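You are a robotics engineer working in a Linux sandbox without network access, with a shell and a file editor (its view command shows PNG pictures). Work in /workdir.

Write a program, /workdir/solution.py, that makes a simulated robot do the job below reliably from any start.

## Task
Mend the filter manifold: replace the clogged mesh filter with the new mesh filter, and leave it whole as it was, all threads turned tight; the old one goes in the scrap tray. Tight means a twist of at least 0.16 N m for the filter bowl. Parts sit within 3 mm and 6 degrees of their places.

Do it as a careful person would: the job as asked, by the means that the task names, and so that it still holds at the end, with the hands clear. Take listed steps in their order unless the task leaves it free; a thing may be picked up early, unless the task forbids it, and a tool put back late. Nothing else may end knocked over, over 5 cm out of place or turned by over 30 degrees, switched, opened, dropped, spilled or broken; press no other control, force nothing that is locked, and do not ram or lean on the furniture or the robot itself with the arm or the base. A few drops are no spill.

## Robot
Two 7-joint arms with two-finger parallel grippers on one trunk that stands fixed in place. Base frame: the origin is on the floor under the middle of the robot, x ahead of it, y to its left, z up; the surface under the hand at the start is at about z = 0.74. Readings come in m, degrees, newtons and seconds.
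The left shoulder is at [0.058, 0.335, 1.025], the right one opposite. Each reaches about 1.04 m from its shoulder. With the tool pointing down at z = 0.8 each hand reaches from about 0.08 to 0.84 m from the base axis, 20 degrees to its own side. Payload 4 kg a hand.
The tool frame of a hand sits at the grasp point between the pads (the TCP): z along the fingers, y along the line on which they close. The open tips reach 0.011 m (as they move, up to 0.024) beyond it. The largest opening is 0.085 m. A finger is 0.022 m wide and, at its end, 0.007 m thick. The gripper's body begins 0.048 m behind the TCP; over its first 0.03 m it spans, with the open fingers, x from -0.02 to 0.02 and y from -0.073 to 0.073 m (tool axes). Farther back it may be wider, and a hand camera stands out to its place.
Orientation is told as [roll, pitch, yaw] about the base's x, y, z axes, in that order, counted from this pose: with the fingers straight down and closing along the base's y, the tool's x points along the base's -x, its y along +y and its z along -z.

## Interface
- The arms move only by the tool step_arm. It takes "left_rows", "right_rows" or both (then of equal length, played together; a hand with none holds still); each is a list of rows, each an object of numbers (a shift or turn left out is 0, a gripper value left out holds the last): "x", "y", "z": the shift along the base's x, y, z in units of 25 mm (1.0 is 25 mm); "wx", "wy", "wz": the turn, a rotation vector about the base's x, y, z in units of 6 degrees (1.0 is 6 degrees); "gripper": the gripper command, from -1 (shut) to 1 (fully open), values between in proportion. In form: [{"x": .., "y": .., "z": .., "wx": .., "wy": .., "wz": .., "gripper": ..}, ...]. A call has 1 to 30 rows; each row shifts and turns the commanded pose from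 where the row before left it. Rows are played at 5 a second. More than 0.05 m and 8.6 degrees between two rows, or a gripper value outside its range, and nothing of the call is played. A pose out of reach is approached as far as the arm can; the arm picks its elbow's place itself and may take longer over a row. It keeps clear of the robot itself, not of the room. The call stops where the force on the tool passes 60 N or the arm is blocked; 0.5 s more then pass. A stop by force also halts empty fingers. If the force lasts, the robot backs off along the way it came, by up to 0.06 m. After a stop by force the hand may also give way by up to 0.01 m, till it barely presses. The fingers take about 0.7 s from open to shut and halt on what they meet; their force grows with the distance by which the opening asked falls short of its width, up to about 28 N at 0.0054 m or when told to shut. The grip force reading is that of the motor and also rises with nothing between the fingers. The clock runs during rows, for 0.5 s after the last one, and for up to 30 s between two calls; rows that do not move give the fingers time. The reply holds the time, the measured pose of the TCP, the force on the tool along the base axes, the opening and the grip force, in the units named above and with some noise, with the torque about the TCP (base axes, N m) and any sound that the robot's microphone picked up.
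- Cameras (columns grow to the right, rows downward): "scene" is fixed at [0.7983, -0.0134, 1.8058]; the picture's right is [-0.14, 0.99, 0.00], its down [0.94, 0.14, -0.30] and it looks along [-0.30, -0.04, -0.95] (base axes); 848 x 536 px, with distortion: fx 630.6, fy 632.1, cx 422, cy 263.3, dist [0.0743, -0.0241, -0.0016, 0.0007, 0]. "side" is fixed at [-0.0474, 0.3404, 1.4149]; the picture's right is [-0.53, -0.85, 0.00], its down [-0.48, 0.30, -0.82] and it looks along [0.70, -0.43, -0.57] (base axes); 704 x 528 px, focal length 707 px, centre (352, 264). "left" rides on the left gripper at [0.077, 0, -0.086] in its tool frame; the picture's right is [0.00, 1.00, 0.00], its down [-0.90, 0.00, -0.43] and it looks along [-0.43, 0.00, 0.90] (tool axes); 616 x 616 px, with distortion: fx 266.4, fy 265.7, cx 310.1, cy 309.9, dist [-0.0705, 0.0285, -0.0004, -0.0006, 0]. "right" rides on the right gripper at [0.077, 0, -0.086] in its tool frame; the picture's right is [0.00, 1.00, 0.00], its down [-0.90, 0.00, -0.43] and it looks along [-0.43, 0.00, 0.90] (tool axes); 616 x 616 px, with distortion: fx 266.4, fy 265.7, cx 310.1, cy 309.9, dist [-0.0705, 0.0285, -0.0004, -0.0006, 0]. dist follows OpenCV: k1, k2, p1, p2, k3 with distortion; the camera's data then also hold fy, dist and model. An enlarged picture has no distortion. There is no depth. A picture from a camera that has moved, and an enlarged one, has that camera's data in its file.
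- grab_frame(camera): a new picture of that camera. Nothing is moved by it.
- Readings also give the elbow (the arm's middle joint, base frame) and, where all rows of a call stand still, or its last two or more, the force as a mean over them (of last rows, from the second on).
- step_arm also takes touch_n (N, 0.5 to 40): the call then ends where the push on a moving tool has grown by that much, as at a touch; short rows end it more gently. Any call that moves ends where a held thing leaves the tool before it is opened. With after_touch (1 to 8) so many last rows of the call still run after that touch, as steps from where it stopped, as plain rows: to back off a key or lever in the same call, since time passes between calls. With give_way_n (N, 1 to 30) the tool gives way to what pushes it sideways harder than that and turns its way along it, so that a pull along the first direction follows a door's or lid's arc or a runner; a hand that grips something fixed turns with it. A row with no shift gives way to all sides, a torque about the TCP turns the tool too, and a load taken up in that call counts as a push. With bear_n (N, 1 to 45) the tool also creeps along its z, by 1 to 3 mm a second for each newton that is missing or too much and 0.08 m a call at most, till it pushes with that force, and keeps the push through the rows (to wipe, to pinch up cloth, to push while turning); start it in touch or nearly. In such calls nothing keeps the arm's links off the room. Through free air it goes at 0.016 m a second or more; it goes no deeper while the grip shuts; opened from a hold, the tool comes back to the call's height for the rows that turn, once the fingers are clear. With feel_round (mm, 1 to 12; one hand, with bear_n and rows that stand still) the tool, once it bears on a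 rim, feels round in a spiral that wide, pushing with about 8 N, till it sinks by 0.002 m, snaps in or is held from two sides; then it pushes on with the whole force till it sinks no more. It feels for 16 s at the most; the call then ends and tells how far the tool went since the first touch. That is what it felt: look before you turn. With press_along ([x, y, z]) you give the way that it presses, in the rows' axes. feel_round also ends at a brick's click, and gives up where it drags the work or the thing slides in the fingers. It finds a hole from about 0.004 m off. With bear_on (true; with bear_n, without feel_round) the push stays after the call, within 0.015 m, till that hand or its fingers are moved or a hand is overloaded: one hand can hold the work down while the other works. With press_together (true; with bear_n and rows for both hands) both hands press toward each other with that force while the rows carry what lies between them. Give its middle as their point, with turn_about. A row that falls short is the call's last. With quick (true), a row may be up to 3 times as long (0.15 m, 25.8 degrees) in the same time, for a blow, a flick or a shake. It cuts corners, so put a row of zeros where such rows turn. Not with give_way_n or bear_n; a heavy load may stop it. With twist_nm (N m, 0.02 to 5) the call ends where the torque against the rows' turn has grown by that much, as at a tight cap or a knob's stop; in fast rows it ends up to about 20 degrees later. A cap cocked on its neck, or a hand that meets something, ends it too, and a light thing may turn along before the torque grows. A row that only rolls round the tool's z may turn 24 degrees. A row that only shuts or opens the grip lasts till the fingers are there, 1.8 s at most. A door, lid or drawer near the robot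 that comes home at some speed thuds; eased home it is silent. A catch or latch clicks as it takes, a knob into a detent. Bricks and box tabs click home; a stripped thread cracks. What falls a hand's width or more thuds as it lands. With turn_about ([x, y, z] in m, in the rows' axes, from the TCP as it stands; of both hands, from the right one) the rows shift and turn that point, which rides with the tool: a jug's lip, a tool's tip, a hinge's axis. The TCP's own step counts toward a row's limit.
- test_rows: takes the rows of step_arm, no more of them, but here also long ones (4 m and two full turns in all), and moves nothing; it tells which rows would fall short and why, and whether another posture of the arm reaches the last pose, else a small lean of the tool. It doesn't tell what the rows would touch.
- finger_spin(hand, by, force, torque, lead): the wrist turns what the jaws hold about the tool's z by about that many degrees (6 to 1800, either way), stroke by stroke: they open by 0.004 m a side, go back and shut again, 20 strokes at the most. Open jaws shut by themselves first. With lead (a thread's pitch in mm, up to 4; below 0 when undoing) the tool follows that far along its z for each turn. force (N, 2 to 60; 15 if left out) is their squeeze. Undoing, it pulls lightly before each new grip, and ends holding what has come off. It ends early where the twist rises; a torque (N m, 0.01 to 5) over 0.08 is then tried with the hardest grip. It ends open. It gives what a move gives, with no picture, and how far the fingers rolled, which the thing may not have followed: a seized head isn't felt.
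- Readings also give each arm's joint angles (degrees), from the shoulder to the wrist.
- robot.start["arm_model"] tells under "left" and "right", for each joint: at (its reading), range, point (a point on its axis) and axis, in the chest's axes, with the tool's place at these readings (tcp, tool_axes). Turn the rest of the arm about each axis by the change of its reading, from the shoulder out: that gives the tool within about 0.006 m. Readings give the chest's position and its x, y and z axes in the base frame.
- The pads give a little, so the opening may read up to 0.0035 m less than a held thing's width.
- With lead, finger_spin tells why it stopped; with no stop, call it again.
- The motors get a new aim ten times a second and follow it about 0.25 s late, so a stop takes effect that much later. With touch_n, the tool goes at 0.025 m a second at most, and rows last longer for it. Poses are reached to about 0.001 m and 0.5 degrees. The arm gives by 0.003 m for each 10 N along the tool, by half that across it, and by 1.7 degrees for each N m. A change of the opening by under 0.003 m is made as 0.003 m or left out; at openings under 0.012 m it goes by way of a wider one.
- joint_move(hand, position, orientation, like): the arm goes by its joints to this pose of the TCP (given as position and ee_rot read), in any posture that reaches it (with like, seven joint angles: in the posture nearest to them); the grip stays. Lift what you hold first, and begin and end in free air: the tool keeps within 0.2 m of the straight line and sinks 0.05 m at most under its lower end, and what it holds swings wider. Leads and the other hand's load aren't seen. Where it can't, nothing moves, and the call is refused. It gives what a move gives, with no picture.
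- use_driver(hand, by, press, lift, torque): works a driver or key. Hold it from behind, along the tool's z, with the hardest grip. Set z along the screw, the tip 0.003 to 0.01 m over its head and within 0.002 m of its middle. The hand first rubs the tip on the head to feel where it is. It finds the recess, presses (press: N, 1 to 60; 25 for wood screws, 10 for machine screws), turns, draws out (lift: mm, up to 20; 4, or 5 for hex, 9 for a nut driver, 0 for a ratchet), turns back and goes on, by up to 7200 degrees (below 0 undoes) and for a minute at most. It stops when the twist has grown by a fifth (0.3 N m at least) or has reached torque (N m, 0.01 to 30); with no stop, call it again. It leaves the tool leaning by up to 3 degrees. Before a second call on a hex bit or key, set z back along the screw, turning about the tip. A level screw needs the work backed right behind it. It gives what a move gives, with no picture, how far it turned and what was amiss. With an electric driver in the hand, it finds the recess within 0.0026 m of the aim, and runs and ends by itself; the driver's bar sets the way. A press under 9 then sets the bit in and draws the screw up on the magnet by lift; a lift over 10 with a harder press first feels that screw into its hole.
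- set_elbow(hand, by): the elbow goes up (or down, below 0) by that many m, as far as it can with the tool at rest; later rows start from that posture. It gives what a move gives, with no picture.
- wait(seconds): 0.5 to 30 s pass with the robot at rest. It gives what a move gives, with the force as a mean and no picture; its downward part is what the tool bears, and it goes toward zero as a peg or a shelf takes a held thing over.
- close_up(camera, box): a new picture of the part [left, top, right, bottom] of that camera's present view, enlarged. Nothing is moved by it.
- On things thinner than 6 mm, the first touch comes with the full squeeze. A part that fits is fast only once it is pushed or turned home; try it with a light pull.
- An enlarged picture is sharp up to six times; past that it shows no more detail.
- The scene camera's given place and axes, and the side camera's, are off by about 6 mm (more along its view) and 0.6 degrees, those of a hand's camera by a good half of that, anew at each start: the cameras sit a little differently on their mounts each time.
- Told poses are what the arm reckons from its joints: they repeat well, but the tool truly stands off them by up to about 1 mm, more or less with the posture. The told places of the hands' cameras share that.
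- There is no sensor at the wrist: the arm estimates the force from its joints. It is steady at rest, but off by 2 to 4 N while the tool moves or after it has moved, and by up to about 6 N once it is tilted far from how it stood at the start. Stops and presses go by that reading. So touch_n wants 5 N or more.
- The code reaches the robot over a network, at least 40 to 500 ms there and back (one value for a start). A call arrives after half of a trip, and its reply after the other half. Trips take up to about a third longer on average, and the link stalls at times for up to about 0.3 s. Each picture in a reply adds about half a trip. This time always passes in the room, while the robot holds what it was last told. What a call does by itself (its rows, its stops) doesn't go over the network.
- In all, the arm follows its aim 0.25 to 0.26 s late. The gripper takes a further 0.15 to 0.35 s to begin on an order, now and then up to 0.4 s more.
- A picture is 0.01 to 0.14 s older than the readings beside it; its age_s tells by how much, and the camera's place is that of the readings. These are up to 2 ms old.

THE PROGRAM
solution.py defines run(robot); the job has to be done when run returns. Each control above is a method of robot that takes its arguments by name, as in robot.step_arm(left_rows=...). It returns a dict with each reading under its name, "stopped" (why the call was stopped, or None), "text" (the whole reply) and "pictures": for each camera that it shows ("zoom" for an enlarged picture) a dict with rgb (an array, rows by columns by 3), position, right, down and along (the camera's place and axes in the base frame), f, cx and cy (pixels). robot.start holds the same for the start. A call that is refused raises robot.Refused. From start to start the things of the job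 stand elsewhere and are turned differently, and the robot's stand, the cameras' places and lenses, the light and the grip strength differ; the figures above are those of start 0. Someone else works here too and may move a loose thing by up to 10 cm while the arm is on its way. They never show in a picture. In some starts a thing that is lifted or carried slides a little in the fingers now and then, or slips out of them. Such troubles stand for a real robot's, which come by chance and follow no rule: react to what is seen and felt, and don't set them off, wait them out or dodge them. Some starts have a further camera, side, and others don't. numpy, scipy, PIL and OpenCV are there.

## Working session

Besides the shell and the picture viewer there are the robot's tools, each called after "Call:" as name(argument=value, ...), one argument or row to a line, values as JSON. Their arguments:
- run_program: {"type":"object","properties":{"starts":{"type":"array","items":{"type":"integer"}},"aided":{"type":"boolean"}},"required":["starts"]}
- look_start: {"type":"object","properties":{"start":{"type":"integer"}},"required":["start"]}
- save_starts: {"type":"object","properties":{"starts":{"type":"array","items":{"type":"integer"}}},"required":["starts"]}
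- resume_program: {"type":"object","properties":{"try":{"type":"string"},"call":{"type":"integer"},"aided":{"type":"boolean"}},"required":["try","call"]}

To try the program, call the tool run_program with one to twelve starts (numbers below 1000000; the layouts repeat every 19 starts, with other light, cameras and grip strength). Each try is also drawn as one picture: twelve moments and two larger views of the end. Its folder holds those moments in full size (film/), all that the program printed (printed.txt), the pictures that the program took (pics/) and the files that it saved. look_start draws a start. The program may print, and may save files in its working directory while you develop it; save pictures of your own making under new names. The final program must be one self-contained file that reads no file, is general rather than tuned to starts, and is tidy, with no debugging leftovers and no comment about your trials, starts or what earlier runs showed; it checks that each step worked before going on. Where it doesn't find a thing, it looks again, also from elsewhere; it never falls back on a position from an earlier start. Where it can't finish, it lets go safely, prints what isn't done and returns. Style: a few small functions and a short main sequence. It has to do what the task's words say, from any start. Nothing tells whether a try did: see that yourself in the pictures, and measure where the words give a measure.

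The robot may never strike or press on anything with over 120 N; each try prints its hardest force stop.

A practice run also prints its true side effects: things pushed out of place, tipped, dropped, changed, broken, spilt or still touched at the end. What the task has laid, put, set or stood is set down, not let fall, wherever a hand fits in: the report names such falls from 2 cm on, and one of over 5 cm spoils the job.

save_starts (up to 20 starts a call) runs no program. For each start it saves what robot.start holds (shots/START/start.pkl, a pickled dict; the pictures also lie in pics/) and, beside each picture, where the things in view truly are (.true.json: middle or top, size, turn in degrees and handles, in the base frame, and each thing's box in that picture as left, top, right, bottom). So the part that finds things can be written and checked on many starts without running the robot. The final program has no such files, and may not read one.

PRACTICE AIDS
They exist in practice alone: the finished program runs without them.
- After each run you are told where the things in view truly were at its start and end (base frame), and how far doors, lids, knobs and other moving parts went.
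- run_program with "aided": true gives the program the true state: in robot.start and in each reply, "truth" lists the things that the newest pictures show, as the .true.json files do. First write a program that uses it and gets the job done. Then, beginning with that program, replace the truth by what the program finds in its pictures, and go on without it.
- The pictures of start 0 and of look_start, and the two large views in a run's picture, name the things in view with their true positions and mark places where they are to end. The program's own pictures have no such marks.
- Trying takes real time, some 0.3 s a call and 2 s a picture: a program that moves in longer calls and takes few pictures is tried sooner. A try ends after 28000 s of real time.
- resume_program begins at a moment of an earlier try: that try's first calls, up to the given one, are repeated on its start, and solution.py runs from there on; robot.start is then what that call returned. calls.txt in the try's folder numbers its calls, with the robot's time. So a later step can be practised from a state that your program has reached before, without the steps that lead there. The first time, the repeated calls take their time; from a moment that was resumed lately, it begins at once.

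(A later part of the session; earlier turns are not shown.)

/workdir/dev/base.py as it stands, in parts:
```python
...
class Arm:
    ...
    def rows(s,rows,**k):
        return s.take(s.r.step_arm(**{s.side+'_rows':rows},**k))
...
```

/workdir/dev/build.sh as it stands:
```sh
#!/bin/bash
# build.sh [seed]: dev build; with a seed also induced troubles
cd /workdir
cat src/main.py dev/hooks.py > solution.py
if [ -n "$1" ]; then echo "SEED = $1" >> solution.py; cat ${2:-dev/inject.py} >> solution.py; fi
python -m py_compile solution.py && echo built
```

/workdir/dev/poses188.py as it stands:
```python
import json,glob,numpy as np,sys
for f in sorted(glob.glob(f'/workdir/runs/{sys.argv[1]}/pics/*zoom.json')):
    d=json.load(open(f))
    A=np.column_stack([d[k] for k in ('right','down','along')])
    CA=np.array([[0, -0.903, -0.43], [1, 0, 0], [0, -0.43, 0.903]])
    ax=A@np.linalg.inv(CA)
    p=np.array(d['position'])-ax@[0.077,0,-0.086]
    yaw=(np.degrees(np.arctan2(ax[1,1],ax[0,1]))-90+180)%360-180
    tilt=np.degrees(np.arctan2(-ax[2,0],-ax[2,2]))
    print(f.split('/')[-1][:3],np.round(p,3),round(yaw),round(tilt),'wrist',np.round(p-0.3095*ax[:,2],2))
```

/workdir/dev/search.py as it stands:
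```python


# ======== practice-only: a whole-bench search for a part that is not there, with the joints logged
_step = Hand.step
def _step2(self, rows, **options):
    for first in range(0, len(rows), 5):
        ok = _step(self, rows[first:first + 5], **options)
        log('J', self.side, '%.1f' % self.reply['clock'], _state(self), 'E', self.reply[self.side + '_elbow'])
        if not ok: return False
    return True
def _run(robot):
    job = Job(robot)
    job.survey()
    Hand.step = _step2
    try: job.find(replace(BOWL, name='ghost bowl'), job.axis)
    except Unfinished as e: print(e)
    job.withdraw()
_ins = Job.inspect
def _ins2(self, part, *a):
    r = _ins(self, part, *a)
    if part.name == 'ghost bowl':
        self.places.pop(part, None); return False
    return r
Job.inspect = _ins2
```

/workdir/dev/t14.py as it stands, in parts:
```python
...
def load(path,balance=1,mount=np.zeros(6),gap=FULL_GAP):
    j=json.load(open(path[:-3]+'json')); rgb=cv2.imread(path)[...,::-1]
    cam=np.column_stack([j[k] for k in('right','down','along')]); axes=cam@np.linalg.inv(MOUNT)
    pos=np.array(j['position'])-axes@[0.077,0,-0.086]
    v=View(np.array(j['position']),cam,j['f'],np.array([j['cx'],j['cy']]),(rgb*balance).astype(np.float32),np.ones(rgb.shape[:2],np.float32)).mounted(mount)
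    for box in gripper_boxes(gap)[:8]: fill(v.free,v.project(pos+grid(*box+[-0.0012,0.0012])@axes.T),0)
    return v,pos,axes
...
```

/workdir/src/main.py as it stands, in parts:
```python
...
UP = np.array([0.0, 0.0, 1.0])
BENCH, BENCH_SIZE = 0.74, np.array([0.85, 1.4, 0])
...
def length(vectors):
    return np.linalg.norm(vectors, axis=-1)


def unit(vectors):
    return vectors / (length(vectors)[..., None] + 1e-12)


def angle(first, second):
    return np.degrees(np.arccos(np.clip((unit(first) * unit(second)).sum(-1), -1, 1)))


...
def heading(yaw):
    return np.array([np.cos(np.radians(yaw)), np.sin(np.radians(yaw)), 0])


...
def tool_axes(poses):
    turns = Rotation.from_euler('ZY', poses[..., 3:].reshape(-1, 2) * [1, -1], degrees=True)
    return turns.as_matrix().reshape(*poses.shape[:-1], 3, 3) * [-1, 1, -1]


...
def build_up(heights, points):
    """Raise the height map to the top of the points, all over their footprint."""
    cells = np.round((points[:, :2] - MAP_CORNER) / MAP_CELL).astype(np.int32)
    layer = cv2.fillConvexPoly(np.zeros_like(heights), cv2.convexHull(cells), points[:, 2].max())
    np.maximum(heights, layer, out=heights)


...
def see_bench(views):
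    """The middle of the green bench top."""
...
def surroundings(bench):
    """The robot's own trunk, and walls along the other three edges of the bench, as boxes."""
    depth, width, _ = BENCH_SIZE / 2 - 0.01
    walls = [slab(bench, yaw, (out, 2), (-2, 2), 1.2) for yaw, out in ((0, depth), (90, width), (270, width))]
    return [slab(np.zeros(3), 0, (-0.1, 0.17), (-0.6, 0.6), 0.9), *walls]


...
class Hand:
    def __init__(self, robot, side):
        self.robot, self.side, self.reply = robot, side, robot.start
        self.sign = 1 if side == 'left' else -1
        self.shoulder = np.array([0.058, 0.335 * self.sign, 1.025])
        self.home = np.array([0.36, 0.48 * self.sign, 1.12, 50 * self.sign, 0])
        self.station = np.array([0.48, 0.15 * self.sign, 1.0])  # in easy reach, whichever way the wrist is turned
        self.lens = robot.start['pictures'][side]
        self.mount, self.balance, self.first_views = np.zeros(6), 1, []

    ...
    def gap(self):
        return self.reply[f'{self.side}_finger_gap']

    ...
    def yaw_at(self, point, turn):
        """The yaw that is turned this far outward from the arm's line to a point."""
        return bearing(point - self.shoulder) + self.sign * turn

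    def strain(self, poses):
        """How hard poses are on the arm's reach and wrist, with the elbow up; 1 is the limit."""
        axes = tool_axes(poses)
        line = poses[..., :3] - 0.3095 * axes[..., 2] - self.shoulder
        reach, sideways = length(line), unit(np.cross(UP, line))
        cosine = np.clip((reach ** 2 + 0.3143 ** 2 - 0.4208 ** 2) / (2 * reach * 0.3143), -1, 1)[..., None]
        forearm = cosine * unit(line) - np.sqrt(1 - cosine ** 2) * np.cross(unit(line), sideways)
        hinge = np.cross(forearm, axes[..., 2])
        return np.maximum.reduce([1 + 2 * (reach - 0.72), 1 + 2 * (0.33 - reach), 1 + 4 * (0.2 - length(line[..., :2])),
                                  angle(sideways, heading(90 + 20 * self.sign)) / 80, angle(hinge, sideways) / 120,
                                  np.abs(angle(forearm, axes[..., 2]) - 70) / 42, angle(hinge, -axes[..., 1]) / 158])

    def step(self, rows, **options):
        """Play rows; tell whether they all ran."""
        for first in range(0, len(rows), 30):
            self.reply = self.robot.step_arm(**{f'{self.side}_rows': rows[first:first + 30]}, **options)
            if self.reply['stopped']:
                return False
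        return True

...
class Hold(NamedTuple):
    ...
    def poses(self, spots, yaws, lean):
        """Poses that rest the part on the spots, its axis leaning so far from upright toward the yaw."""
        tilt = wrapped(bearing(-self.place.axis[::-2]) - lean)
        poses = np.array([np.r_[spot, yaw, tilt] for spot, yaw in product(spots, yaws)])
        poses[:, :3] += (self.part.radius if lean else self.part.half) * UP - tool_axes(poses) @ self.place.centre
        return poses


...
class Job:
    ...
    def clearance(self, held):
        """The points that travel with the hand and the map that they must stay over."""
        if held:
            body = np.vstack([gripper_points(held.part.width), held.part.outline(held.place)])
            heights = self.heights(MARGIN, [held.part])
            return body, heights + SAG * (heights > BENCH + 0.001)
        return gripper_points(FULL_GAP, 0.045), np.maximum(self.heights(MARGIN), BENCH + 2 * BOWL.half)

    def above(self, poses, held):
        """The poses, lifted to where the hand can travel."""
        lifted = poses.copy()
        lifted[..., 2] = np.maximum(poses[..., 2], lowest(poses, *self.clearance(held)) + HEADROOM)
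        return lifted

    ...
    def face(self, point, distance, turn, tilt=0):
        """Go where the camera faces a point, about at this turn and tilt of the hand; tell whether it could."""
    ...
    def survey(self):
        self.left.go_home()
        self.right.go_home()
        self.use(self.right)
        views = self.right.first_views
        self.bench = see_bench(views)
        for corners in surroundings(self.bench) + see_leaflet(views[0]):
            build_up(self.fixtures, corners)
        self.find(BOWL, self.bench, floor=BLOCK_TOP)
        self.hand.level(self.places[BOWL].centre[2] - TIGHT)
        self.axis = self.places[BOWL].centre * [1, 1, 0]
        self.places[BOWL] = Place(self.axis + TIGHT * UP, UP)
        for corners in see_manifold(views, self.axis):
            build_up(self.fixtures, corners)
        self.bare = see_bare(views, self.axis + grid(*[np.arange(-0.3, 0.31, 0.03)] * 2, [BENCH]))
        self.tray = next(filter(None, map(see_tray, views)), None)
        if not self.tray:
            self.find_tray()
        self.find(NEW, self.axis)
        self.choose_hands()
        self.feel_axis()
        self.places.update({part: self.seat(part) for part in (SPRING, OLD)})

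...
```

```bash
cd /workdir && python dev/poses188.py 030_start188 > /tmp/p.txt && grep close_up runs/030_start188/calls.txt | awk '{print $1, $2}' > /tmp/c.txt && wc -l /tmp/p.txt /tmp/c.txt && paste /tmp/c.txt /tmp/p.txt | awk 'NR>58' | cut -c1-90 | awk '{k=$5$6$7$8; if (k!=p) print; p=k}' ; tail -12 runs/030_start188/calls.txt
cat > solution.py <<'E'
def run(robot):
    s = robot.start
    for side in ('right', 'left'):
        print(side, s[side + '_position'], s[side + '_joint angles'], s[side + '_elbow'], s[side + '_contact_force'])
E
```

```text
  189 /tmp/p.txt
  189 /tmp/c.txt
  378 total
238 390.3	271 [ 0.807 -0.45   0.905] 40 30 wrist [ 0.69 -0.55  1.17]
243 400.9	277 [ 0.78  -0.444  0.893] -155 -40 wrist [ 0.6  -0.53  1.13]
246 410.9	280 [ 0.792 -0.434  0.905] -139 -30 wrist [ 0.67 -0.53  1.17]
250 419.3	285 [ 0.792 -0.434  0.905] 41 30 wrist [ 0.67 -0.54  1.17]
253 422.3	288 [ 0.805 -0.447  0.891] 56 30 wrist [ 0.72 -0.57  1.16]
257 432.0	292 [ 0.765 -0.428  0.89 ] -154 -40 wrist [ 0.59 -0.51  1.13]
263 452.9	299 [ 0.768 -0.378  0.978] -20 30 wrist [ 0.62 -0.32  1.25]
266 459.3	302 [ 0.796 -0.43   0.93 ] -140 -20 wrist [ 0.71 -0.5   1.22]
269 463.8	305 [ 0.787 -0.385  1.013] 160 -20 wrist [ 0.69 -0.35  1.3 ]
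273 471.3	310 [ 0.796 -0.428  0.921] 40 20 wrist [ 0.72 -0.5   1.21]
278 489.6	315 [ 0.656 -0.618  1.005] -157 -10 wrist [ 0.61 -0.64  1.31]
282 497.0	320 [ 0.32  -0.208  1.006] -116 10 wrist [ 0.34 -0.16  1.31]
285 501.5	323 [0.4  0.2  1.01] -77 0 wrist [0.4  0.2  1.32]
291 508.7	329 [0.682 0.01  0.994] -101 -20 wrist [ 0.66 -0.09  1.29]
300 519.2	338 [ 0.811 -0.152  1.053] -131 -30 wrist [ 0.71 -0.27  1.32]
303 526.0	342 [ 0.347 -0.601  1.006] 177 10 wrist [ 0.4  -0.6   1.31]
307 532.0	346 [ 0.777 -0.637  0.947] 175 -40 wrist [ 0.58 -0.62  1.18]
311 538.8	350 [ 0.812 -0.446  0.909] -141 -20 wrist [ 0.73 -0.51  1.2 ]
314 546.4	353 [ 0.812 -0.446  0.891] 40 20 wrist [ 0.73 -0.51  1.18]
317 553.7	357 [ 0.787 -0.445  0.906] -156 -30 wrist [ 0.65 -0.51  1.17]
324 574.5	364 [0.502 0.05  1.079] 0 38 wrist [0.31 0.05 1.32]
327 577.7	367 [0.48  0.149 0.999] 21 0 wrist [0.48 0.15 1.31]
330 581.5	370 [0.479 0.149 0.999] 111 0 wrist [0.48 0.15 1.31]
333 584.6	374 [0.48  0.148 0.999] -159 0 wrist [0.48 0.15 1.31]
336 588.0	377 [0.479 0.149 0.999] -69 0 wrist [0.48 0.15 1.31]
339 594.2	380 [0.48  0.148 0.998] 21 0 wrist [0.48 0.15 1.31]
352 607.4	393 [0.581 0.264 1.005] 131 10 wrist [0.62 0.22 1.31]
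361 615.1	403 [0.65  0.149 1.009] 118 0 wrist [0.65 0.15 1.32]
364 621.0	406 [ 0.608 -0.067  0.925] 9 0 wrist [ 0.61 -0.07  1.23]
368 627.2	410 [ 0.608 -0.066  0.893] 114 0 wrist [ 0.61 -0.07  1.2 ]
371 631.7	413 [ 0.608 -0.066  0.925] -171 0 wrist [ 0.61 -0.07  1.23]
374 636.7	416 [ 0.609 -0.066  0.893] -66 0 wrist [ 0.61 -0.07  1.2 ]
378 652.2	421 [0.301 0.053 1.004] 91 10 wrist [ 0.3  -0.    1.31]
382 657.9	425 [0.787 0.167 0.994] 134 -20 wrist [0.71 0.24 1.28]
389 663.9	432 [0.792 0.322 0.993] 129 -20 wrist [0.73 0.4  1.28]
391 665.3	434 [0.792 0.321 0.992] 129 -20 wrist [0.73 0.4  1.28]
396 669.7	439 [0.78  0.459 0.992] 140 -20 wrist [0.7  0.53 1.28]
404 677.5	447 [0.758 0.549 0.993] -180 -20 wrist [0.65 0.55 1.28]
407 681.1	450 [0.593 0.479 1.004] 154 10 wrist [0.64 0.46 1.31]
409 682.6	452 [0.593 0.479 1.005] 154 10 wrist [0.64 0.46 1.31]
415 694.7	459 [ 0.36 -0.48  1.12] -50 0 wrist [ 0.36 -0.48  1.43]
418 700.3	462 [ 0.744 -0.365  0.93 ] -19 30 wrist [ 0.6  -0.32  1.2 ]
422 707.9	466 [ 0.772 -0.415  0.926] -139 -20 wrist [ 0.69 -0.48  1.22]
426 713.4	470 [ 0.745 -0.365  0.93 ] 161 -30 wrist [ 0.6  -0.32  1.2 ]
430 721.9	474 [ 0.781 -0.424  0.89 ] 56 20 wrist [ 0.72 -0.51  1.18]
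435 740.0	480 [ 0.731 -0.364  0.923] -34 20 wrist [ 0.64 -0.3   1.21]
438 745.9	483 [ 0.751 -0.404  0.94 ] -139 -10 wrist [ 0.71 -0.44  1.24]
441 749.9	486 [ 0.746 -0.381  0.934] 161 -10 wrist [ 0.69 -0.36  1.24]
445 756.9	490 [ 0.751 -0.404  0.922] 41 10 wrist [ 0.71 -0.44  1.23]
452 776.6	498 [ 0.739 -0.384  0.921] -21 30 wrist [ 0.59 -0.33  1.19]
456 784.0	502 [ 0.765 -0.435  0.915] -141 -20 wrist [ 0.68 -0.5   1.21]
459 788.1	505 [ 0.758 -0.391  0.955] 160 -20 wrist [ 0.66 -0.36  1.25]
464 796.1	510 [ 0.764 -0.435  0.914] 39 20 wrist [ 0.68 -0.5   1.2 ]
471 818.2	518 [ 0.759 -0.379  0.961] -20 30 wrist [ 0.61 -0.33  1.23]
474 824.8	521 [ 0.786 -0.429  0.927] -140 -20 wrist [ 0.71 -0.5   1.22]
477 829.2	524 [ 0.759 -0.378  0.961] 160 -30 wrist [ 0.61 -0.33  1.23]
480 835.7	527 [ 0.786 -0.429  0.9  ] 40 20 wrist [ 0.71 -0.5   1.19]
482 843.9	529 [ 0.786 -0.429  0.899] 40 20 wrist [ 0.71 -0.5   1.19]
487 849.7	534 [ 0.722 -0.549  0.994] 33 20 wrist [ 0.63 -0.61  1.28]
506 869.5	554 [ 0.434 -0.194  1.005] 70 10 wrist [ 0.42 -0.24  1.31]
519 881.3	567 [0.356 0.005 1.006] 98 10 wrist [ 0.36 -0.05  1.31]
524 887.2	572 [ 0.638 -0.045  1.006] 75 10 wrist [ 0.62 -0.1   1.31]
530 895.0	578 [ 0.78  -0.212  1.025] 28 30 wrist [ 0.64 -0.28  1.29]
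533 898.6	581 [ 0.724 -0.02   0.966] 44 40 wrist [ 0.58 -0.16  1.2 ]
537 903.6	585 [0.456 0.155 1.007] 99 10 wrist [0.46 0.1  1.31]
541 911.4	590 [ 0.243 -0.391  0.994] 85 20 wrist [ 0.24 -0.5   1.28]
546 917.4	595 [ 0.206 -0.515  1.006] 19 10 wrist [ 0.15 -0.53  1.31]
551 923.7	600 [ 0.575 -0.646  0.993] 35 -20 wrist [ 0.66 -0.59  1.28]
556 938.7	605 [ 0.559 -0.628  0.995] -13 20 wrist [ 0.46 -0.6   1.29]
561 950.4	610 [0.36  0.48  1.119] 50 0 wrist [0.36 0.48 1.43]
567 961.1	617 [0.341 0.195 1.004] -77 10 wrist [0.33 0.25 1.31]
576 969.4	626 [0.675 0.239 1.004] -57 10 wrist [0.64 0.28 1.31]
587 985.5	637 [0.601 0.006 0.924] 14 0 wrist [0.6  0.01 1.23]
591 991.0	641 [0.6   0.006 0.924] 104 0 wrist [0.6  0.01 1.23]
595 996.7	645 [0.6   0.006 0.924] -166 0 wrist [0.6  0.   1.23]
599 1002.3	649 [0.601 0.005 0.925] -76 0 wrist [0.6  0.01 1.23]
602 1014.0	653 [0.712 0.477 1.004] -36 10 wrist [0.67 0.51 1.31]
617 1026.6	668 [0.816 0.509 0.973] -4 30 wrist [0.66 0.52 1.24]
622 1031.7	673 [0.8   0.24  0.972] -42 30 wrist [0.68 0.34 1.24]
618 1028.0 s wait
619 1028.1 s close_up
620 1030.5 s step_arm
621 1031.6 s wait
622 1031.7 s close_up
623 1033.1 s step_arm
624 1034.0 s step_arm
625 1034.8 s step_arm
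626 1041.6 s step_arm
627 1044.3 s step_arm
628 1045.1 s step_arm
629 1049.1 s joint_move
```

```bash
cd /workdir && sed -n 536,566p runs/030_start188/calls.txt | paste - - - -
```

```text
536 903.4 s wait	537 903.6 s close_up	538 908.5 s step_arm	539 910.1 s step_arm
540 911.3 s wait	541 911.4 s close_up	542 912.9 s wait	543 913.1 s close_up
544 916.2 s step_arm	545 917.3 s wait	546 917.4 s close_up	547 918.7 s wait
548 918.9 s close_up	549 922.4 s step_arm	550 923.5 s wait	551 923.7 s close_up
552 926.9 s step_arm	553 931.6 s step_arm	554 937.5 s step_arm	555 938.6 s wait
556 938.7 s close_up	557 944.7 s step_arm	558 945.5 s step_arm	559 949.2 s joint_move
560 950.3 s wait	561 950.4 s close_up	562 951.7 s wait	563 951.9 s close_up
564 958.8 s step_arm	565 959.9 s step_arm	566 961.0 s wait	
```

Call:
resume_program(
  try="030_start188",
  call=551,
)

```text
start 188: the program ran to its end; ended at 924 s after 0 calls; force stops 0; side effects: mf bowl on the floor; picture: runs/033_start188/film.png
truly, at the start (base frame, m): new mesh filter middle [0.581, -0.159, 0.778], turned 63.0 degrees; filter bowl middle [0.575, -0.035, 0.841], turned -90.0 degrees; scrap tray top [0.595, 0.195, 0.743], turned -90.0 degrees; scrap tray middle [0.595, 0.195, 0.755], turned -90.0 degrees
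truly, at the end (base frame, m): new mesh filter middle [0.581, -0.159, 0.778], turned 63.0 degrees; filter spring middle [0.575, -0.033, 0.874], turned -98.0 degrees; filter bowl middle [0.542, 0.022, 0.024], turned 90.0 degrees; clogged mesh filter middle [0.576, -0.034, 0.826], turned -90.0 degrees; scrap tray top [0.595, 0.195, 0.743], turned -90.0 degrees
right [0.5755, -0.6469, 0.9931] [143.2, -58.7, 131.5, 34.8, 55.1, 109.6, -130.0] [0.3562, -0.531, 1.2469] [0.5, -0.7, -1.4]
left [0.3602, 0.4806, 1.1201] [-43.8, 3.8, -18.5, 89.2, 1.4, 87.4, 155.5] [0.0749, 0.3521, 1.4449] [1.5, -0.1, 1.1]
```

Call:
resume_program(
  try="030_start188",
  call=554,
)

```text
start 188: the program ran to its end; ended at 938 s after 0 calls; force stops 0; side effects: mf bowl on the floor; picture: runs/034_start188/film.png
truly, at the start (base frame, m): new mesh filter middle [0.581, -0.159, 0.778], turned 63.0 degrees; filter bowl middle [0.575, -0.035, 0.841], turned -90.0 degrees; scrap tray top [0.595, 0.195, 0.743], turned -90.0 degrees; scrap tray middle [0.595, 0.195, 0.755], turned -90.0 degrees
truly, at the end (base frame, m): new mesh filter middle [0.581, -0.159, 0.778], turned 63.0 degrees; filter spring middle [0.575, -0.033, 0.874], turned -98.0 degrees; clogged mesh filter middle [0.576, -0.034, 0.826], turned -90.0 degrees; scrap tray top [0.595, 0.195, 0.743], turned -90.0 degrees
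right [0.5588, -0.6288, 0.9944] [104.8, -66.5, 75.2, 86.4, 76.7, 87.5, 150.9] [0.1679, -0.6979, 1.198] [-1.0, 1.8, -0.7]
left [0.3603, 0.4805, 1.1201] [-43.8, 3.8, -18.4, 89.2, 1.4, 87.4, 155.5] [0.075, 0.352, 1.445] [1.3, -0.5, -0.1]
```

Call:
resume_program(
  try="030_start188",
  call=557,
)

```text
start 188: the program ran to its end; ended at 945 s after 0 calls; force stops 0; side effects: mf bowl on the floor; pressed on cp siding with the arm or base; picture: runs/035_start188/film.png
truly, at the start (base frame, m): new mesh filter middle [0.581, -0.159, 0.778], turned 63.0 degrees; filter bowl middle [0.575, -0.035, 0.841], turned -90.0 degrees; scrap tray top [0.595, 0.195, 0.743], turned -90.0 degrees; scrap tray middle [0.595, 0.195, 0.755], turned -90.0 degrees
truly, at the end (base frame, m): new mesh filter middle [0.581, -0.159, 0.778], turned 63.0 degrees; filter spring middle [0.575, -0.033, 0.874], turned -98.0 degrees; clogged mesh filter middle [0.576, -0.034, 0.826], turned -90.0 degrees; scrap tray top [0.595, 0.195, 0.743], turned -90.0 degrees
right [0.5566, -0.5996, 1.003] [106.5, -69.2, 70.3, 84.0, 73.8, 92.2, 168.7] [0.1809, -0.7019, 1.18] [-1.0, 1.1, -0.2]
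left [0.3602, 0.481, 1.1199] [-43.8, 3.8, -18.4, 89.2, 1.3, 87.4, 155.6] [0.075, 0.352, 1.445] [1.5, -1.9, 1.7]
```

```bash
cd /workdir && cp src/main.py solution.py && python - <<'E'
import pickle
s=pickle.load(open('/workdir/shots/12/start.pkl','rb'))
print(s['arm_model']['right']['range']); print(s['arm_model']['left']['range'])
E
cat > dev/flip.py <<'E'
import re,glob,numpy as np,sys
for f in sorted(glob.glob(f'/workdir/runs/{sys.argv[1]}*/log.txt')):
    t=open(f).read(); rows=[]
    for l in t.split('\n'):
        m=re.search(r'\[(\S+) (\S+) (\S+) (\S+) (\S+)\] gap .* j(\[.*?\])',l)
        if m:
            j=eval(m.group(6)); rows.append((abs(j[0]),j[1],l.strip()[:150]))
    if rows:
        a=max(rows); b=min(rows,key=lambda r:r[1])
        if a[0]>75 or b[1]<-12: print(f[14:26],'n>90:',sum(r[0]>90 for r in rows),'max j1',a[0],'min j2',b[1],a[2][-110:])
E
python dev/flip.py 0[123]
```

```text
[[-175.0, 175.0], [-126.0, 126.0], [-175.0, 175.0], [2.0, 145.0], [-175.0, 175.0], [-117.0, 117.0], [-175.0, 175.0]]
[[-175.0, 175.0], [-126.0, 126.0], [-175.0, 175.0], [2.0, 145.0], [-175.0, 175.0], [-117.0, 117.0], [-175.0, 175.0]]
011_start21/ n>90: 0 max j1 63 min j2 -18 35 20] -> None [.3238 .3464 .9932 35 20] gap 0.0852 F[0.0, -1.1, -1.1] j[63, 56, -40, 38, 48, 81, 128] cpu 0.2
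011_start24/ n>90: 2 max j1 96 min j2 -61  .] -> None [.2001 .25 1.008 31 -.6] gap 0.0852 F[0.6, -0.3, -1.4] j[-96, -44, -154, 50, -18, 90, 147] cpu 0.1
011_start25/ n>90: 3 max j1 96 min j2 -53 -10] -> None [.2298 -.3859 1.006 -51 -10] gap 0.0853 F[0.0, 0.3, -0.8] j[-96, 45, -121, 122, 27, 86, 93] cpu 0
011_start28/ n>90: 0 max j1 83 min j2 3 .] -> None [.3502 -.4493 1.010 -66 .] gap 0.0851 F[-0.4, -0.2, -2.2] j[-83, 12, -70, 109, 12, 68, 122] cpu 0.1
011_start29/ n>90: 0 max j1 82 min j2 3 .] -> None [.3598 -.481 1.121 -50 .2] gap 0.0851 F[0.6, -0.8, -0.7] j[-82, 42, -112, 88, 40, 106, 106] cpu 0.2
011_start30/ n>90: 2 max j1 91 min j2 3  .] -> None [.3598 -.4802 1.120 -50 -.4] gap 0.0853 F[0.7, 3.4, -1.0] j[-91, 19, -86, 88, 18, 91, 135] cpu 0.1
013_start39/ n>90: 0 max j1 83 min j2 3 ] -> None [.3611 .4793 1.119 50 -.1] gap 0.0852 F[-0.5, -0.6, -0.3] j[-83, 39, -108, 88, 38, 103, 109] cpu 0.1
013_start42/ n>90: 5 max j1 104 min j2 -9  64 .] -> None [.2498 .4 1.010 64 -.1] gap 0.0853 F[3.3, -1.4, 2.3] j[-104, 36, -124, 123, 30, 81, 86] cpu 0.2
014_start32/ n>90: 0 max j1 84 min j2 3 50 .] -> None [.3602 .4794 1.120 50 .2] gap 0.0852 F[0.0, 0.2, 1.1] j[-84, 38, -108, 89, 38, 103, 110] cpu 0.1
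014_start35/ n>90: 0 max j1 83 min j2 3  -> None [.3603 -.4801 1.119 -50 -.1] gap 0.0851 F[1.8, -0.3, -1.3] j[-83, 40, -110, 88, 39, 104, 108] cpu 0.2
014_start42/ n>90: 34 max j1 176 min j2 -78  -10] -> EXC the hand did not get there [.6042 -.5354 1.006 -153 -1.200] gap 0.0853 F[-0.3, 1.4, -1.2] j[-176,
014_start46/ n>90: 2 max j1 97 min j2 -10 07 20] -> None [.277 .6127 .9939 107 20] gap 0.0853 F[0.7, 1.0, 0.7] j[-97, 42, -100, 114, 59, 90, 55] cpu 0.1
014_start47/ n>90: 5 max j1 175 min j2 -61  10] -> EXC the hand did not get there [.6545 -.0149 1.030 64 20] gap 0.0853 F[2.4, 1.1, -1.1] j[175, -61, 92,
018_start56/ n>90: 0 max j1 89 min j2 2 0 .] -> None [.3592 -.4791 1.121 -50 -.] gap 0.0848 F[-0.1, 0.3, 0.4] j[-89, 13, -77, 88, 13, 89, 142] cpu 0.2
020_start70/ n>90: 0 max j1 83 min j2 3 .] -> None [.3601 -.4802 1.119 -50 .] gap 0.0850 F[-1.6, -1.3, 0.2] j[-83, 40, -110, 89, 39, 104, 108] cpu 0.2
020_start77/ n>90: 0 max j1 82 min j2 3  .] -> None [.361 -.4799 1.119 -50 -.1] gap 0.0852 F[0.7, 0.3, 0.4] j[-82, 40, -110, 88, 39, 104, 108] cpu 0.2
020_start81/ n>90: 0 max j1 83 min j2 3 ] -> None [.3598 -.4798 1.120 -50 .2] gap 0.0850 F[0.4, -1.2, -0.7] j[-83, 40, -110, 89, 39, 104, 108] cpu 0.2
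020_start82/ n>90: 0 max j1 90 min j2 3  .] -> None [.3603 -.479 1.119 -50 -.1] gap 0.0851 F[0.2, -0.6, -0.1] j[-90, 24, -93, 88, 24, 93, 128] cpu 0.2
020_start83/ n>90: 0 max j1 83 min j2 3  -> None [.3605 -.4798 1.120 -50 -.2] gap 0.0852 F[-1.2, -1.2, 0.7] j[-83, 41, -110, 88, 39, 104, 108] cpu 0.2
020_start88/ n>90: 0 max j1 90 min j2 3 0] -> None [.3438 .1047 .8891 -120 -10] gap 0.0848 F[0.0, -0.1, -1.0] j[90, 31, 62, 115, -22, 51, -77] cpu 0.1
025_start129 n>90: 0 max j1 82 min j2 3 ] -> 0.1457 [.5102 -.0307 .9057 165 -50] gap 0.0215 F[-0.4, 0.0, 1.7] j[82, 40, 35, 111, 59, 30, -123] cpu 0.0
032_start0/l n>90: 30 max j1 175 min j2 -69 8 -.129 1.108 -53 5] gap 0.0851 F[-1.9, 0.9, 1.1] j[175, -46, 98, 58, 51, 114, 71] E [0.3591, -0.3419, 1.3209]
032_start188 n>90: 31 max j1 176 min j2 -60 .0439 1.051 -178 13] gap 0.0851 F[-0.2, 0.7, -0.9] j[176, -51, 99, 64, 37, 101, -59] E [0.384, -0.3429, 1.294]
032_start5/l n>90: 0 max j1 82 min j2 -10 8 -.0023 1.006 -85 11] gap 0.0643 F[-1.6, -1.0, -1.3] j[82, 23, 34, 89, -5, 79, 47] E [0.0901, -0.1651, 1.411]
032_start9/l n>90: 2 max j1 98 min j2 -15 .32 -.2081 1.006 -116 10] gap 0.0639 F[1.2, 0.2, 0.2] j[98, 16, 83, 110, -8, 74, 53] E [0.055, -0.2091, 1.428]
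```

```bash
cd /workdir && for r in 032_start0 032_start188; do echo == $r; grep '^J ' runs/$r/log.txt | python -c "
import sys,re
L=[l.rstrip() for l in sys.stdin]
J=[eval(re.search(r' j(\[.*?\])',l).group(1)) for l in L]
i=next(i for i,j in enumerate(J) if abs(j[0])>110)
for l in L[i-12:i+14]: print(re.sub(r' gap.*? j',' j',l))
"; done; for r in 014_start42 014_start47; do echo == $r;  grep ' travel ' runs/$r/log.txt | python -c "
import sys,re
L=[l.rstrip() for l in sys.stdin]
J=[eval(re.search(r' j(\[.*?\])',l).group(1)) for l in L]
i=next(i for i,j in enumerate(J) if abs(j[0])>110)
for l in L[i-4:i+3]: print(re.sub(r' gap.*? j',' j',l)[:170])
"; done
```

```text
== 032_start0
J right 1284.1 [.8408 -.3613 .9242 46 30] j[0, 67, 55, 32, -78, 84, -107] E [0.4502, -0.3409, 1.1819]
J right 1293.3 [.7406 -.205 .9663 60 20] j[23, 57, 62, 50, -68, 89, -100] E [0.3909, -0.1969, 1.2481]
J right 1295.0 [.6366 -.0453 1.007 75 10] j[44, 53, 65, 50, -56, 95, -106] E [0.3108, -0.101, 1.2739]
J right 1296.6 [.6376 -.0447 1.006 75 10] j[44, 53, 65, 49, -56, 95, -107] E [0.3129, -0.102, 1.2729]
J right 1306.0 [.4932 -.1518 1.006 72 10] j[64, 35, 78, 93, -45, 81, -89] E [0.179, -0.1119, 1.3649]
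J right 1307.0 [.4348 -.1933 1.006 70 10] j[73, 28, 87, 105, -40, 76, -86] E [0.1301, -0.1398, 1.3938]
J right 1307.8 [.4341 -.1944 1.006 70 10] j[73, 28, 86, 104, -39, 76, -86] E [0.1321, -0.137, 1.392]
J right 1314.7 [.2975 -.337 .9976 81 17] j[90, 12, 128, 124, -25, 74, -50] E [0.076, -0.238, 1.4348]
J right 1315.8 [.2423 -.3928 .9934 85 20] j[84, 8, 138, 126, -18, 77, -32] E [0.083, -0.2717, 1.4409]
J right 1320.4 [.2222 -.4616 1.001 49 15] j[76, 12, 149, 126, -19, 74, -50] E [0.0999, -0.2438, 1.4351]
J right 1322.5 [.2054 -.5158 1.006 19 10] j[68, 13, 147, 124, -18, 69, -74] E [0.113, -0.2469, 1.434]
J right 1327.6 [.3886 -.5192 1.006 24 10] j[94, -12, 125, 107, 2, 60, -125] E [0.0811, -0.4139, 1.437]
J right 1329.2 [.5718 -.5221 1.005 28 10] j[126, -36, 132, 76, 20, 71, -144] E [0.218, -0.5189, 1.3657]
J right 1330.8 [.6096 -.5234 1.007 29 10] j[131, -41, 133, 68, 23, 75, -144] E [0.2502, -0.5241, 1.3463]
J right 1332.3 [.6085 -.5232 1.005 29 10] j[131, -41, 133, 68, 23, 74, -144] E [0.2498, -0.525, 1.3459]
J right 1340.3 [.7609 -.5736 .9933 15 20] j[144, -58, 138, 33, 25, 78, -150] E [0.3561, -0.5269, 1.251]
J right 1343.7 [.7543 -.3847 .9883 30 23] j[148, -50, 134, 58, 24, 64, -153] E [0.339, -0.4841, 1.3]
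J right 1345.3 [.7486 -.1965 .982 45 26] j[161, -50, 131, 61, 24, 58, -154] E [0.367, -0.419, 1.299]
J right 1347.3 [.7419 -.0077 .9758 60 29] j[175, -63, 111, 50, 46, 65, -158] E [0.4312, -0.346, 1.224]
J right 1348.7 [.7411 .0014 .9754 61 29] j[175, -68, 97, 48, 60, 71, -162] E [0.4478, -0.349, 1.1879]
J right 1349.5 [.7419 .0028 .976 61 30] j[175, -69, 96, 48, 61, 72, -162] E [0.4488, -0.3489, 1.1839]
J right 1352.0 [.7347 .0054 .977 62 29] j[175, -68, 96, 50, 61, 71, -163] E [0.4481, -0.35, 1.1881]
J right 1352.8 [.7245 .0097 .9784 63 29] j[175, -68, 96, 51, 61, 72, -163] E [0.446, -0.3489, 1.1912]
J right 1353.6 [.7193 .0116 .9798 64 29] j[175, -67, 96, 52, 61, 72, -163] E [0.445, -0.351, 1.1929]
J right 1354.5 [.7125 .0146 .9806 64 28] j[175, -67, 96, 52, 61, 72, -164] E [0.444, -0.3488, 1.1959]
J right 1355.3 [.704 .0182 .9814 65 28] j[175, -66, 96, 54, 61, 72, -164] E [0.4432, -0.3479, 1.1989]
== 032_start188
J right 993.7 [.665 -.0373 1.028 69 19] j[37, 48, 48, 49, -51, 87, -113] E [0.3171, -0.148, 1.3037]
J right 995.3 [.5474 .0533 1.005 87 10] j[55, 45, 49, 57, -42, 86, -108] E [0.2411, -0.087, 1.317]
J right 1001.0 [.3762 -.0171 1.006 96 10] j[77, 22, 54, 96, -29, 70, -100] E [0.1042, -0.1738, 1.4132]
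J right 1002.0 [.3072 -.0454 1.006 99 10] j[88, 10, 55, 108, -20, 63, -107] E [0.0699, -0.251, 1.438]
J right 1002.8 [.3082 -.0471 1.006 99 10] j[90, 11, 57, 108, -20, 64, -106] E [0.0681, -0.2441, 1.4371]
J right 1007.7 [.3335 -.2449 1.005 70 10] j[80, -13, 62, 120, 4, 59, -130] E [0.054, -0.4179, 1.4361]
J right 1008.5 [.3335 -.2432 1.007 70 10] j[80, -13, 62, 120, 4, 60, -130] E [0.054, -0.416, 1.4369]
J right 1014.4 [.4631 -.1731 1.005 43 .3] j[64, 28, 66, 93, -27, 76, -131] E [0.1581, -0.1479, 1.3921]
J right 1016.7 [.3463 -.3291 1.005 32 5] j[74, -13, 66, 119, 11, 62, -160] E [0.0441, -0.4151, 1.437]
J right 1019.0 [.2299 -.4839 1.005 22 9] j[37, -35, 54, 126, 24, 70, -152] E [-0.123, -0.4782, 1.3741]
J right 1019.9 [.206 -.5158 1.005 20 10] j[34, -39, 57, 124, 27, 73, -149] E [-0.151, -0.484, 1.355]
J right 1025.4 [.3911 -.5823 .9999 27 -5] j[98, -35, 106, 94, 37, 81, -150] E [0.1062, -0.5602, 1.3739]
J right 1027.3 [.5749 -.6472 .9947 35 -20] j[142, -59, 126, 36, 60, 110, -132] E [0.3519, -0.539, 1.2439]
J right 1028.2 [.5757 -.6458 .9934 35 -20] j[142, -60, 126, 35, 60, 111, -131] E [0.3551, -0.538, 1.2418]
J right 1031.4 [.6087 -.5237 1.005 30 10] j[124, -50, 109, 68, 42, 81, -156] E [0.2491, -0.5849, 1.3019]
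J right 1038.7 [.7408 -.5832 .9801 3 27] j[129, -55, 119, 60, 43, 60, -175] E [0.2869, -0.5872, 1.2699]
J right 1040.3 [.7656 -.5942 .9734 -2 30] j[134, -53, 132, 59, 35, 52, -175] E [0.301, -0.5589, 1.2828]
J right 1044.6 [.6786 -.4208 .9808 22 26] j[133, -41, 128, 82, 25, 48, -162] E [0.2551, -0.518, 1.3469]
J right 1046.2 [.5918 -.2469 .9866 45 21] j[140, -35, 119, 93, 24, 51, -158] E [0.2501, -0.47, 1.3739]
J right 1047.9 [.5053 -.0722 .9945 70 17] j[161, -35, 115, 92, 26, 58, -158] E [0.2862, -0.394, 1.3741]
J right 1050.1 [.4481 .0408 .9986 85 14] j[175, -52, 93, 84, 51, 77, -174] E [0.3891, -0.3448, 1.287]
J right 1050.9 [.4482 .0421 .9993 85 14] j[176, -54, 90, 84, 53, 79, -175] E [0.3961, -0.3439, 1.278]
J right 1051.8 [.4486 .0423 1.000 85 15] j[175, -54, 90, 84, 53, 78, -175] E [0.3949, -0.3451, 1.279]
J right 1052.6 [.4491 .0428 1.000 85 15] j[176, -54, 90, 84, 53, 78, -175] E [0.395, -0.3439, 1.2789]
J right 1054.3 [.4537 .023 1.015 111 14] j[175, -55, 91, 77, 47, 86, -144] E [0.3989, -0.346, 1.2741]
J right 1055.1 [.4553 .0192 1.017 115 13] j[175, -52, 95, 76, 43, 84, -136] E [0.3869, -0.3451, 1.29]
== 014_start42
   363/661 travel [.2791 -.308 1.006 -64 10] -> None [.2789 -.3071 1.006 -63 10] j[-79, 24, -121, 124, 31, 76, 62] cpu 0.1
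   382/706 travel [.3062 -.1035 1.006 -98 10] -> None [.3065 -.1042 1.006 -97 10] j[-85, -25, -109, 100, -15, 78, 62] cpu 0.1
   397/730 travel [.3559 .0965 1.006 -97 10] -> None [.3559 .0962 1.007 -97 10] j[-100, -47, -121, 60, -31, 97, 51] cpu 0.1
   414/758 travel [.3649 .2055 1.006 -72 -10] -> None [.3641 .2054 1.006 -71 -10] j[-106, -46, -132, 56, -42, 87, 74] cpu 0.1
   420/768 travel [.5994 .1077 .9937 -90 -20] -> None [.5999 .1078 .9933 -90 -20] j[-137, -54, -134, 41, -55, 89, 74] cpu 0.1
   426/780 travel [.6826 .0093 .9937 -101 -20] -> None [.6824 .0102 .9933 -101 -20] j[-148, -56, -132, 37, -58, 90, 73] cpu 0.1
   434/790 travel [.5665 -.0931 .8924 -18 -10] -> None [.567 -.0934 .8919 -18 -10] j[-143, -52, -139, 64, -36, 84, 163] cpu 0.1
== 014_start47
   1355/2268 travel [.2402 -.3418 .9937 -276 20] -> None [.241 -.3419 .9938 84 20] j[54, -32, 57, 130, 7, 66, -100] cpu 0.1
   1358/2275 travel [.1693 -.4949 .9937 -331 20] -> EXC the arm has no way to get there [.2409 -.3419 .9938 84 20] j[54, -32, 57, 130, 7, 66, -100] cpu 0.6
   1358/2276 travel [.1253 -.5043 .9937 -324 20] -> EXC the arm has no way to get there [.2409 -.3419 .9938 84 20] j[54, -32, 57, 130, 7, 66, -100] cpu 0.6
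   1365/2283 travel [.2058 -.5155 1.006 -341 10] -> None [.2055 -.5153 1.005 20 10] j[33, -39, 57, 124, 26, 72, -148] cpu 0.3
   1373/2292 travel [.6092 -.523 1.006 -331 10] -> None [.6101 -.5226 1.005 29 10] j[126, -47, 116, 68, 37, 79, -153] cpu 0.1
   1383/2307 travel [.7607 -.5736 .9937 -345 20] -> None [.7611 -.5729 .9937 15 20] j[140, -61, 121, 35, 41, 80, -155] cpu 0.1
   1388/2317 travel [.8294 -.2107 1.053 -333 30] -> None [.83 -.2104 1.052 26 30] j[168, -57, 120, 38, 44, 71, -173] cpu 0.1
```

```bash
cd /workdir && python - <<'E'
s=open('src/main.py').read()
old=s[s.index("    def strain(self, poses):"):s.index("    def step(self, rows")]
new='''    def strain(self, poses):
        """How near poses are to the arm's limits and to the wall on its side, with the elbow up; 1 is the limit."""
        axes = tool_axes(poses)
        wrist = poses[..., :3] - 0.3095 * axes[..., 2]
        line = wrist - self.shoulder
        reach, sideways = length(line), unit(np.cross(UP, line))
        cosine = np.clip((reach ** 2 + 0.3143 ** 2 - 0.4208 ** 2) / (2 * reach * 0.3143), -1, 1)[..., None]
        forearm = cosine * unit(line) - np.sqrt(1 - cosine ** 2) * np.cross(unit(line), sideways)
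        hinge = np.cross(forearm, axes[..., 2])
        ahead = np.cross(line - 0.3143 * forearm, sideways)[..., 2]  # an elbow right over the shoulder can flip it
        return np.maximum.reduce([1 + 2 * (reach - 0.72), 1 + 2 * (0.33 - reach), 1 + 6 * (0.03 - ahead),
                                  1 + 6 * (self.sign * wrist[..., 1] + 0.1 - self.wall),
                                  angle(sideways, heading(90 + 20 * self.sign)) / 80, angle(hinge, sideways) / 120,
                                  np.abs(angle(forearm, axes[..., 2]) - 70) / 42, angle(hinge, -axes[..., 1]) / 158])

'''
s=s.replace(old,new)
s=s.replace("""        self.lens = robot.start['pictures'][side]
""","""        self.wall = np.inf  # how far the room reaches to this side
        self.lens = robot.start['pictures'][side]
""")
s=s.replace("""        self.bench = see_bench(views)
""","""        self.bench = see_bench(views)
        for hand in self.hands:
            hand.wall = hand.sign * self.bench[1] + BENCH_SIZE[1] / 2
""")
open('src/main.py','w').write(s)
E
cat > dev/t30.py <<'E'
import sys,importlib.util,numpy as np,pickle
def load(p,n):
    sp=importlib.util.spec_from_file_location(n,p); m=importlib.util.module_from_spec(sp); sys.modules[n]=m; sp.loader.exec_module(m); return m
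A=load('/workdir/src/main_v19.py','a'); B=load('/workdir/src/main.py','b')
class R: start=pickle.load(open('/workdir/shots/12/start.pkl','rb'))
for M in (A,B):
    j=M.Job(R); j.bench=np.array([.6,-.035,.74])
    for h in j.hands: h.wall=h.sign*j.bench[1]+.7
    for c in M.surroundings(j.bench): M.build_up(j.fixtures,c)
    print('home strain',[round(float(h.strain(h.home)),3) for h in j.hands],'station',[round(float(h.strain(np.r_[h.station+.12*M.UP,h.yaw_at(h.station,45),0])),3) for h in j.hands])
    cl=j.clearance(None); j.clearance=lambda held:cl
    j.travel=lambda p:None
    print('sweep turns feasible | inspect turns feasible | grasp yaws at tilt 0')
    for x in np.arange(.2,.66,.05):
        a=b=c=''
        for y in np.arange(-.7,.11,.05):
            p=np.array([x,y,.74])
            a+=str(sum(j.face(p,.27,t,15) for t in (45,135,315)))
            b+=str(sum(j.face(p+[0,0,.02],.13,t) for t in (45,135,225,315,270,180,90)))
            ps=np.array([[x,y,.765,w,0] for w in range(0,360,40)])
            c+=str(int((np.maximum(j.hand.strain(ps),j.hand.strain(j.above(ps,None)))<=1).sum()))
        print('%.2f'%x,a,b,c)
E
python dev/t30.py; awk 'length>120' src/main.py
```

```text
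home strain [0.985, 0.985] station [0.854, 0.854]
sweep turns feasible | inspect turns feasible | grasp yaws at tilt 0
0.20 33333333333333333 46777665667777777 00000000000000000
0.25 33333333333333333 47777777777777777 00000000000000000
0.30 33333333333333333 46777777777777777 00000000000000880
0.35 33333333333333333 46777777777777777 08000000000000888
0.40 33333333333333333 47777777777777777 08800000000088888
0.45 33333333333333333 77777777777777777 08888000007888888
0.50 33333333333333333 77777777777777777 04887888888888888
0.55 13333333333333333 57777777777777777 02887888888788888
0.60 13333333333333333 57777777777777777 01878888888788888
0.65 13333333333333333 56777777777777777 01878888888878800
home strain [1.053, 1.053] station [0.854, 0.854]
sweep turns feasible | inspect turns feasible | grasp yaws at tilt 0
0.20 13333332233333333 46777665567777777 00000000000000000
0.25 13333333333333333 47777777777777777 00000000000000000
0.30 13333333333333333 46777777777777777 00000000000000880
0.35 33333333333333333 46777777777777777 00000000000000888
0.40 33333333333333333 47777777777777777 00800000000088888
0.45 33333333333333333 77777777777777777 00888000007888888
0.50 33333333333333333 77777777777777777 00887888888888888
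0.55 13333333333333333 57777777777777777 00887888888788888
0.60 13333333333333333 57777777777777777 00878888888788888
0.65 13333333333333333 56777777777777777 00878888888878800
```

```bash
cd /workdir && for f in runs/02[0-8]*/log.txt; do s=$(echo $f | sed 's/.*start\([0-9]*\).*/\1/'); echo $((s%19)) $(grep -o "bench \[[^]]*\]" $f | head -1) $s; done | sort -n | awk '{if ($1!=p || NR==1) print; p=$1}'; dev/build.sh 1 dev/search.py
```

```text
0 bench [.65 -.03 .74] 152
1 bench [.69 -.03 .74] 153
2 bench [.6 -.03 .74] 135
3 bench [.725 -.3 .74] 79
4 bench [.6 -.085 .74] 137
5 bench [.69 -.03 .74] 157
6 bench [.695 -.03 .74] 82
7 bench [.65 -.135 .74] 83
8 bench [.64 .02 .74] 141
9 bench [.6 .02 .74] 85
10 bench [.75 -.135 .74] 162
11 bench [.645 -.14 .74] 163
12 bench [.65 .065 .74] 145
13 bench [.69 .02 .74] 165
14 bench [.59 -.03 .74] 166
15 bench [.595 -.035 .74] 148
16 bench [.6 -.035 .74] 149
17 bench [.645 -.035 .74] 150
18 bench [.64 -.035 .74] 94
built
```

```bash
cd /workdir && for f in runs/0[123]*/log.txt; do s=$(echo $f | sed 's/.*start\([0-9]*\).*/\1/'); b=$(grep -o "bench \[[^]]*\]" $f | head -1); a=$(grep -o "felt \[[^]]*\]" $f | head -1); [ -n "$b" ] && echo $((s%19)) $b $a $f; done | sort -n | awk '$1==3 || $1==10 || $1==12'; ls runs | grep -E "start(3|22|41|60|79|98|117|136|155|174|193)$"
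```

```text
3 bench [.725 -.3 .74] felt [.6746 -.0344 .] runs/020_start79/log.txt
3 bench [.725 -.3 .74] felt [.6749 -.0345 .] runs/027_start79/log.txt
3 bench [.74 -.035 .74] felt [.6747 -.0353 .] runs/027_start155/log.txt
3 bench [.74 -.035 .74] felt [.6751 -.035 .] runs/025_start136/log.txt
3 bench [.74 -.04 .74] felt [.6757 -.036 .] runs/019_start60/log.txt
3 bench [.745 -.035 .74] felt [.6747 -.0345 .] runs/021_start98/log.txt
3 bench [.745 -.035 .74] felt [.675 -.0347 .] runs/014_start41/log.txt
10 bench [.75 -.135 .74] felt [.6737 -.1349 .] runs/014_start48/log.txt
10 bench [.75 -.135 .74] felt [.6744 -.1343 .] runs/027_start48/log.txt
10 bench [.75 -.135 .74] felt [.6744 -.1345 .] runs/018_start48/log.txt
10 bench [.75 -.135 .74] felt [.6749 -.1348 .] runs/028_start162/log.txt
10 bench [.755 -.13 .74] felt [.6753 -.1342 .] runs/026_start143/log.txt
10 bench [.755 -.135 .74] felt [.675 -.1352 .] runs/020_start86/log.txt
10 bench [.755 -.14 .74] felt [.6755 -.1363 .] runs/019_start67/log.txt
12 bench [.645 .07 .74] felt [.5747 .0653 .] runs/019_start69/log.txt
12 bench [.645 .07 .74] felt [.5748 .0651 .] runs/018_start50/log.txt
12 bench [.65 .065 .74] felt [.5749 .0653 .] runs/026_start145/log.txt
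12 bench [.65 .065 .74] felt [.5751 .0647 .] runs/020_start88/log.txt
12 bench [.65 .07 .74] felt [.5748 .0649 .] runs/028_start164/log.txt
12 bench [.65 .07 .74] felt [.5751 .0654 .] runs/025_start126/log.txt
005_start3
007_start3
010_start3
011_start22
013_start41
014_start41
019_start60
020_start79
021_start98
023_start117
025_start136
027_start155
027_start79
029_start174
030_start193
```

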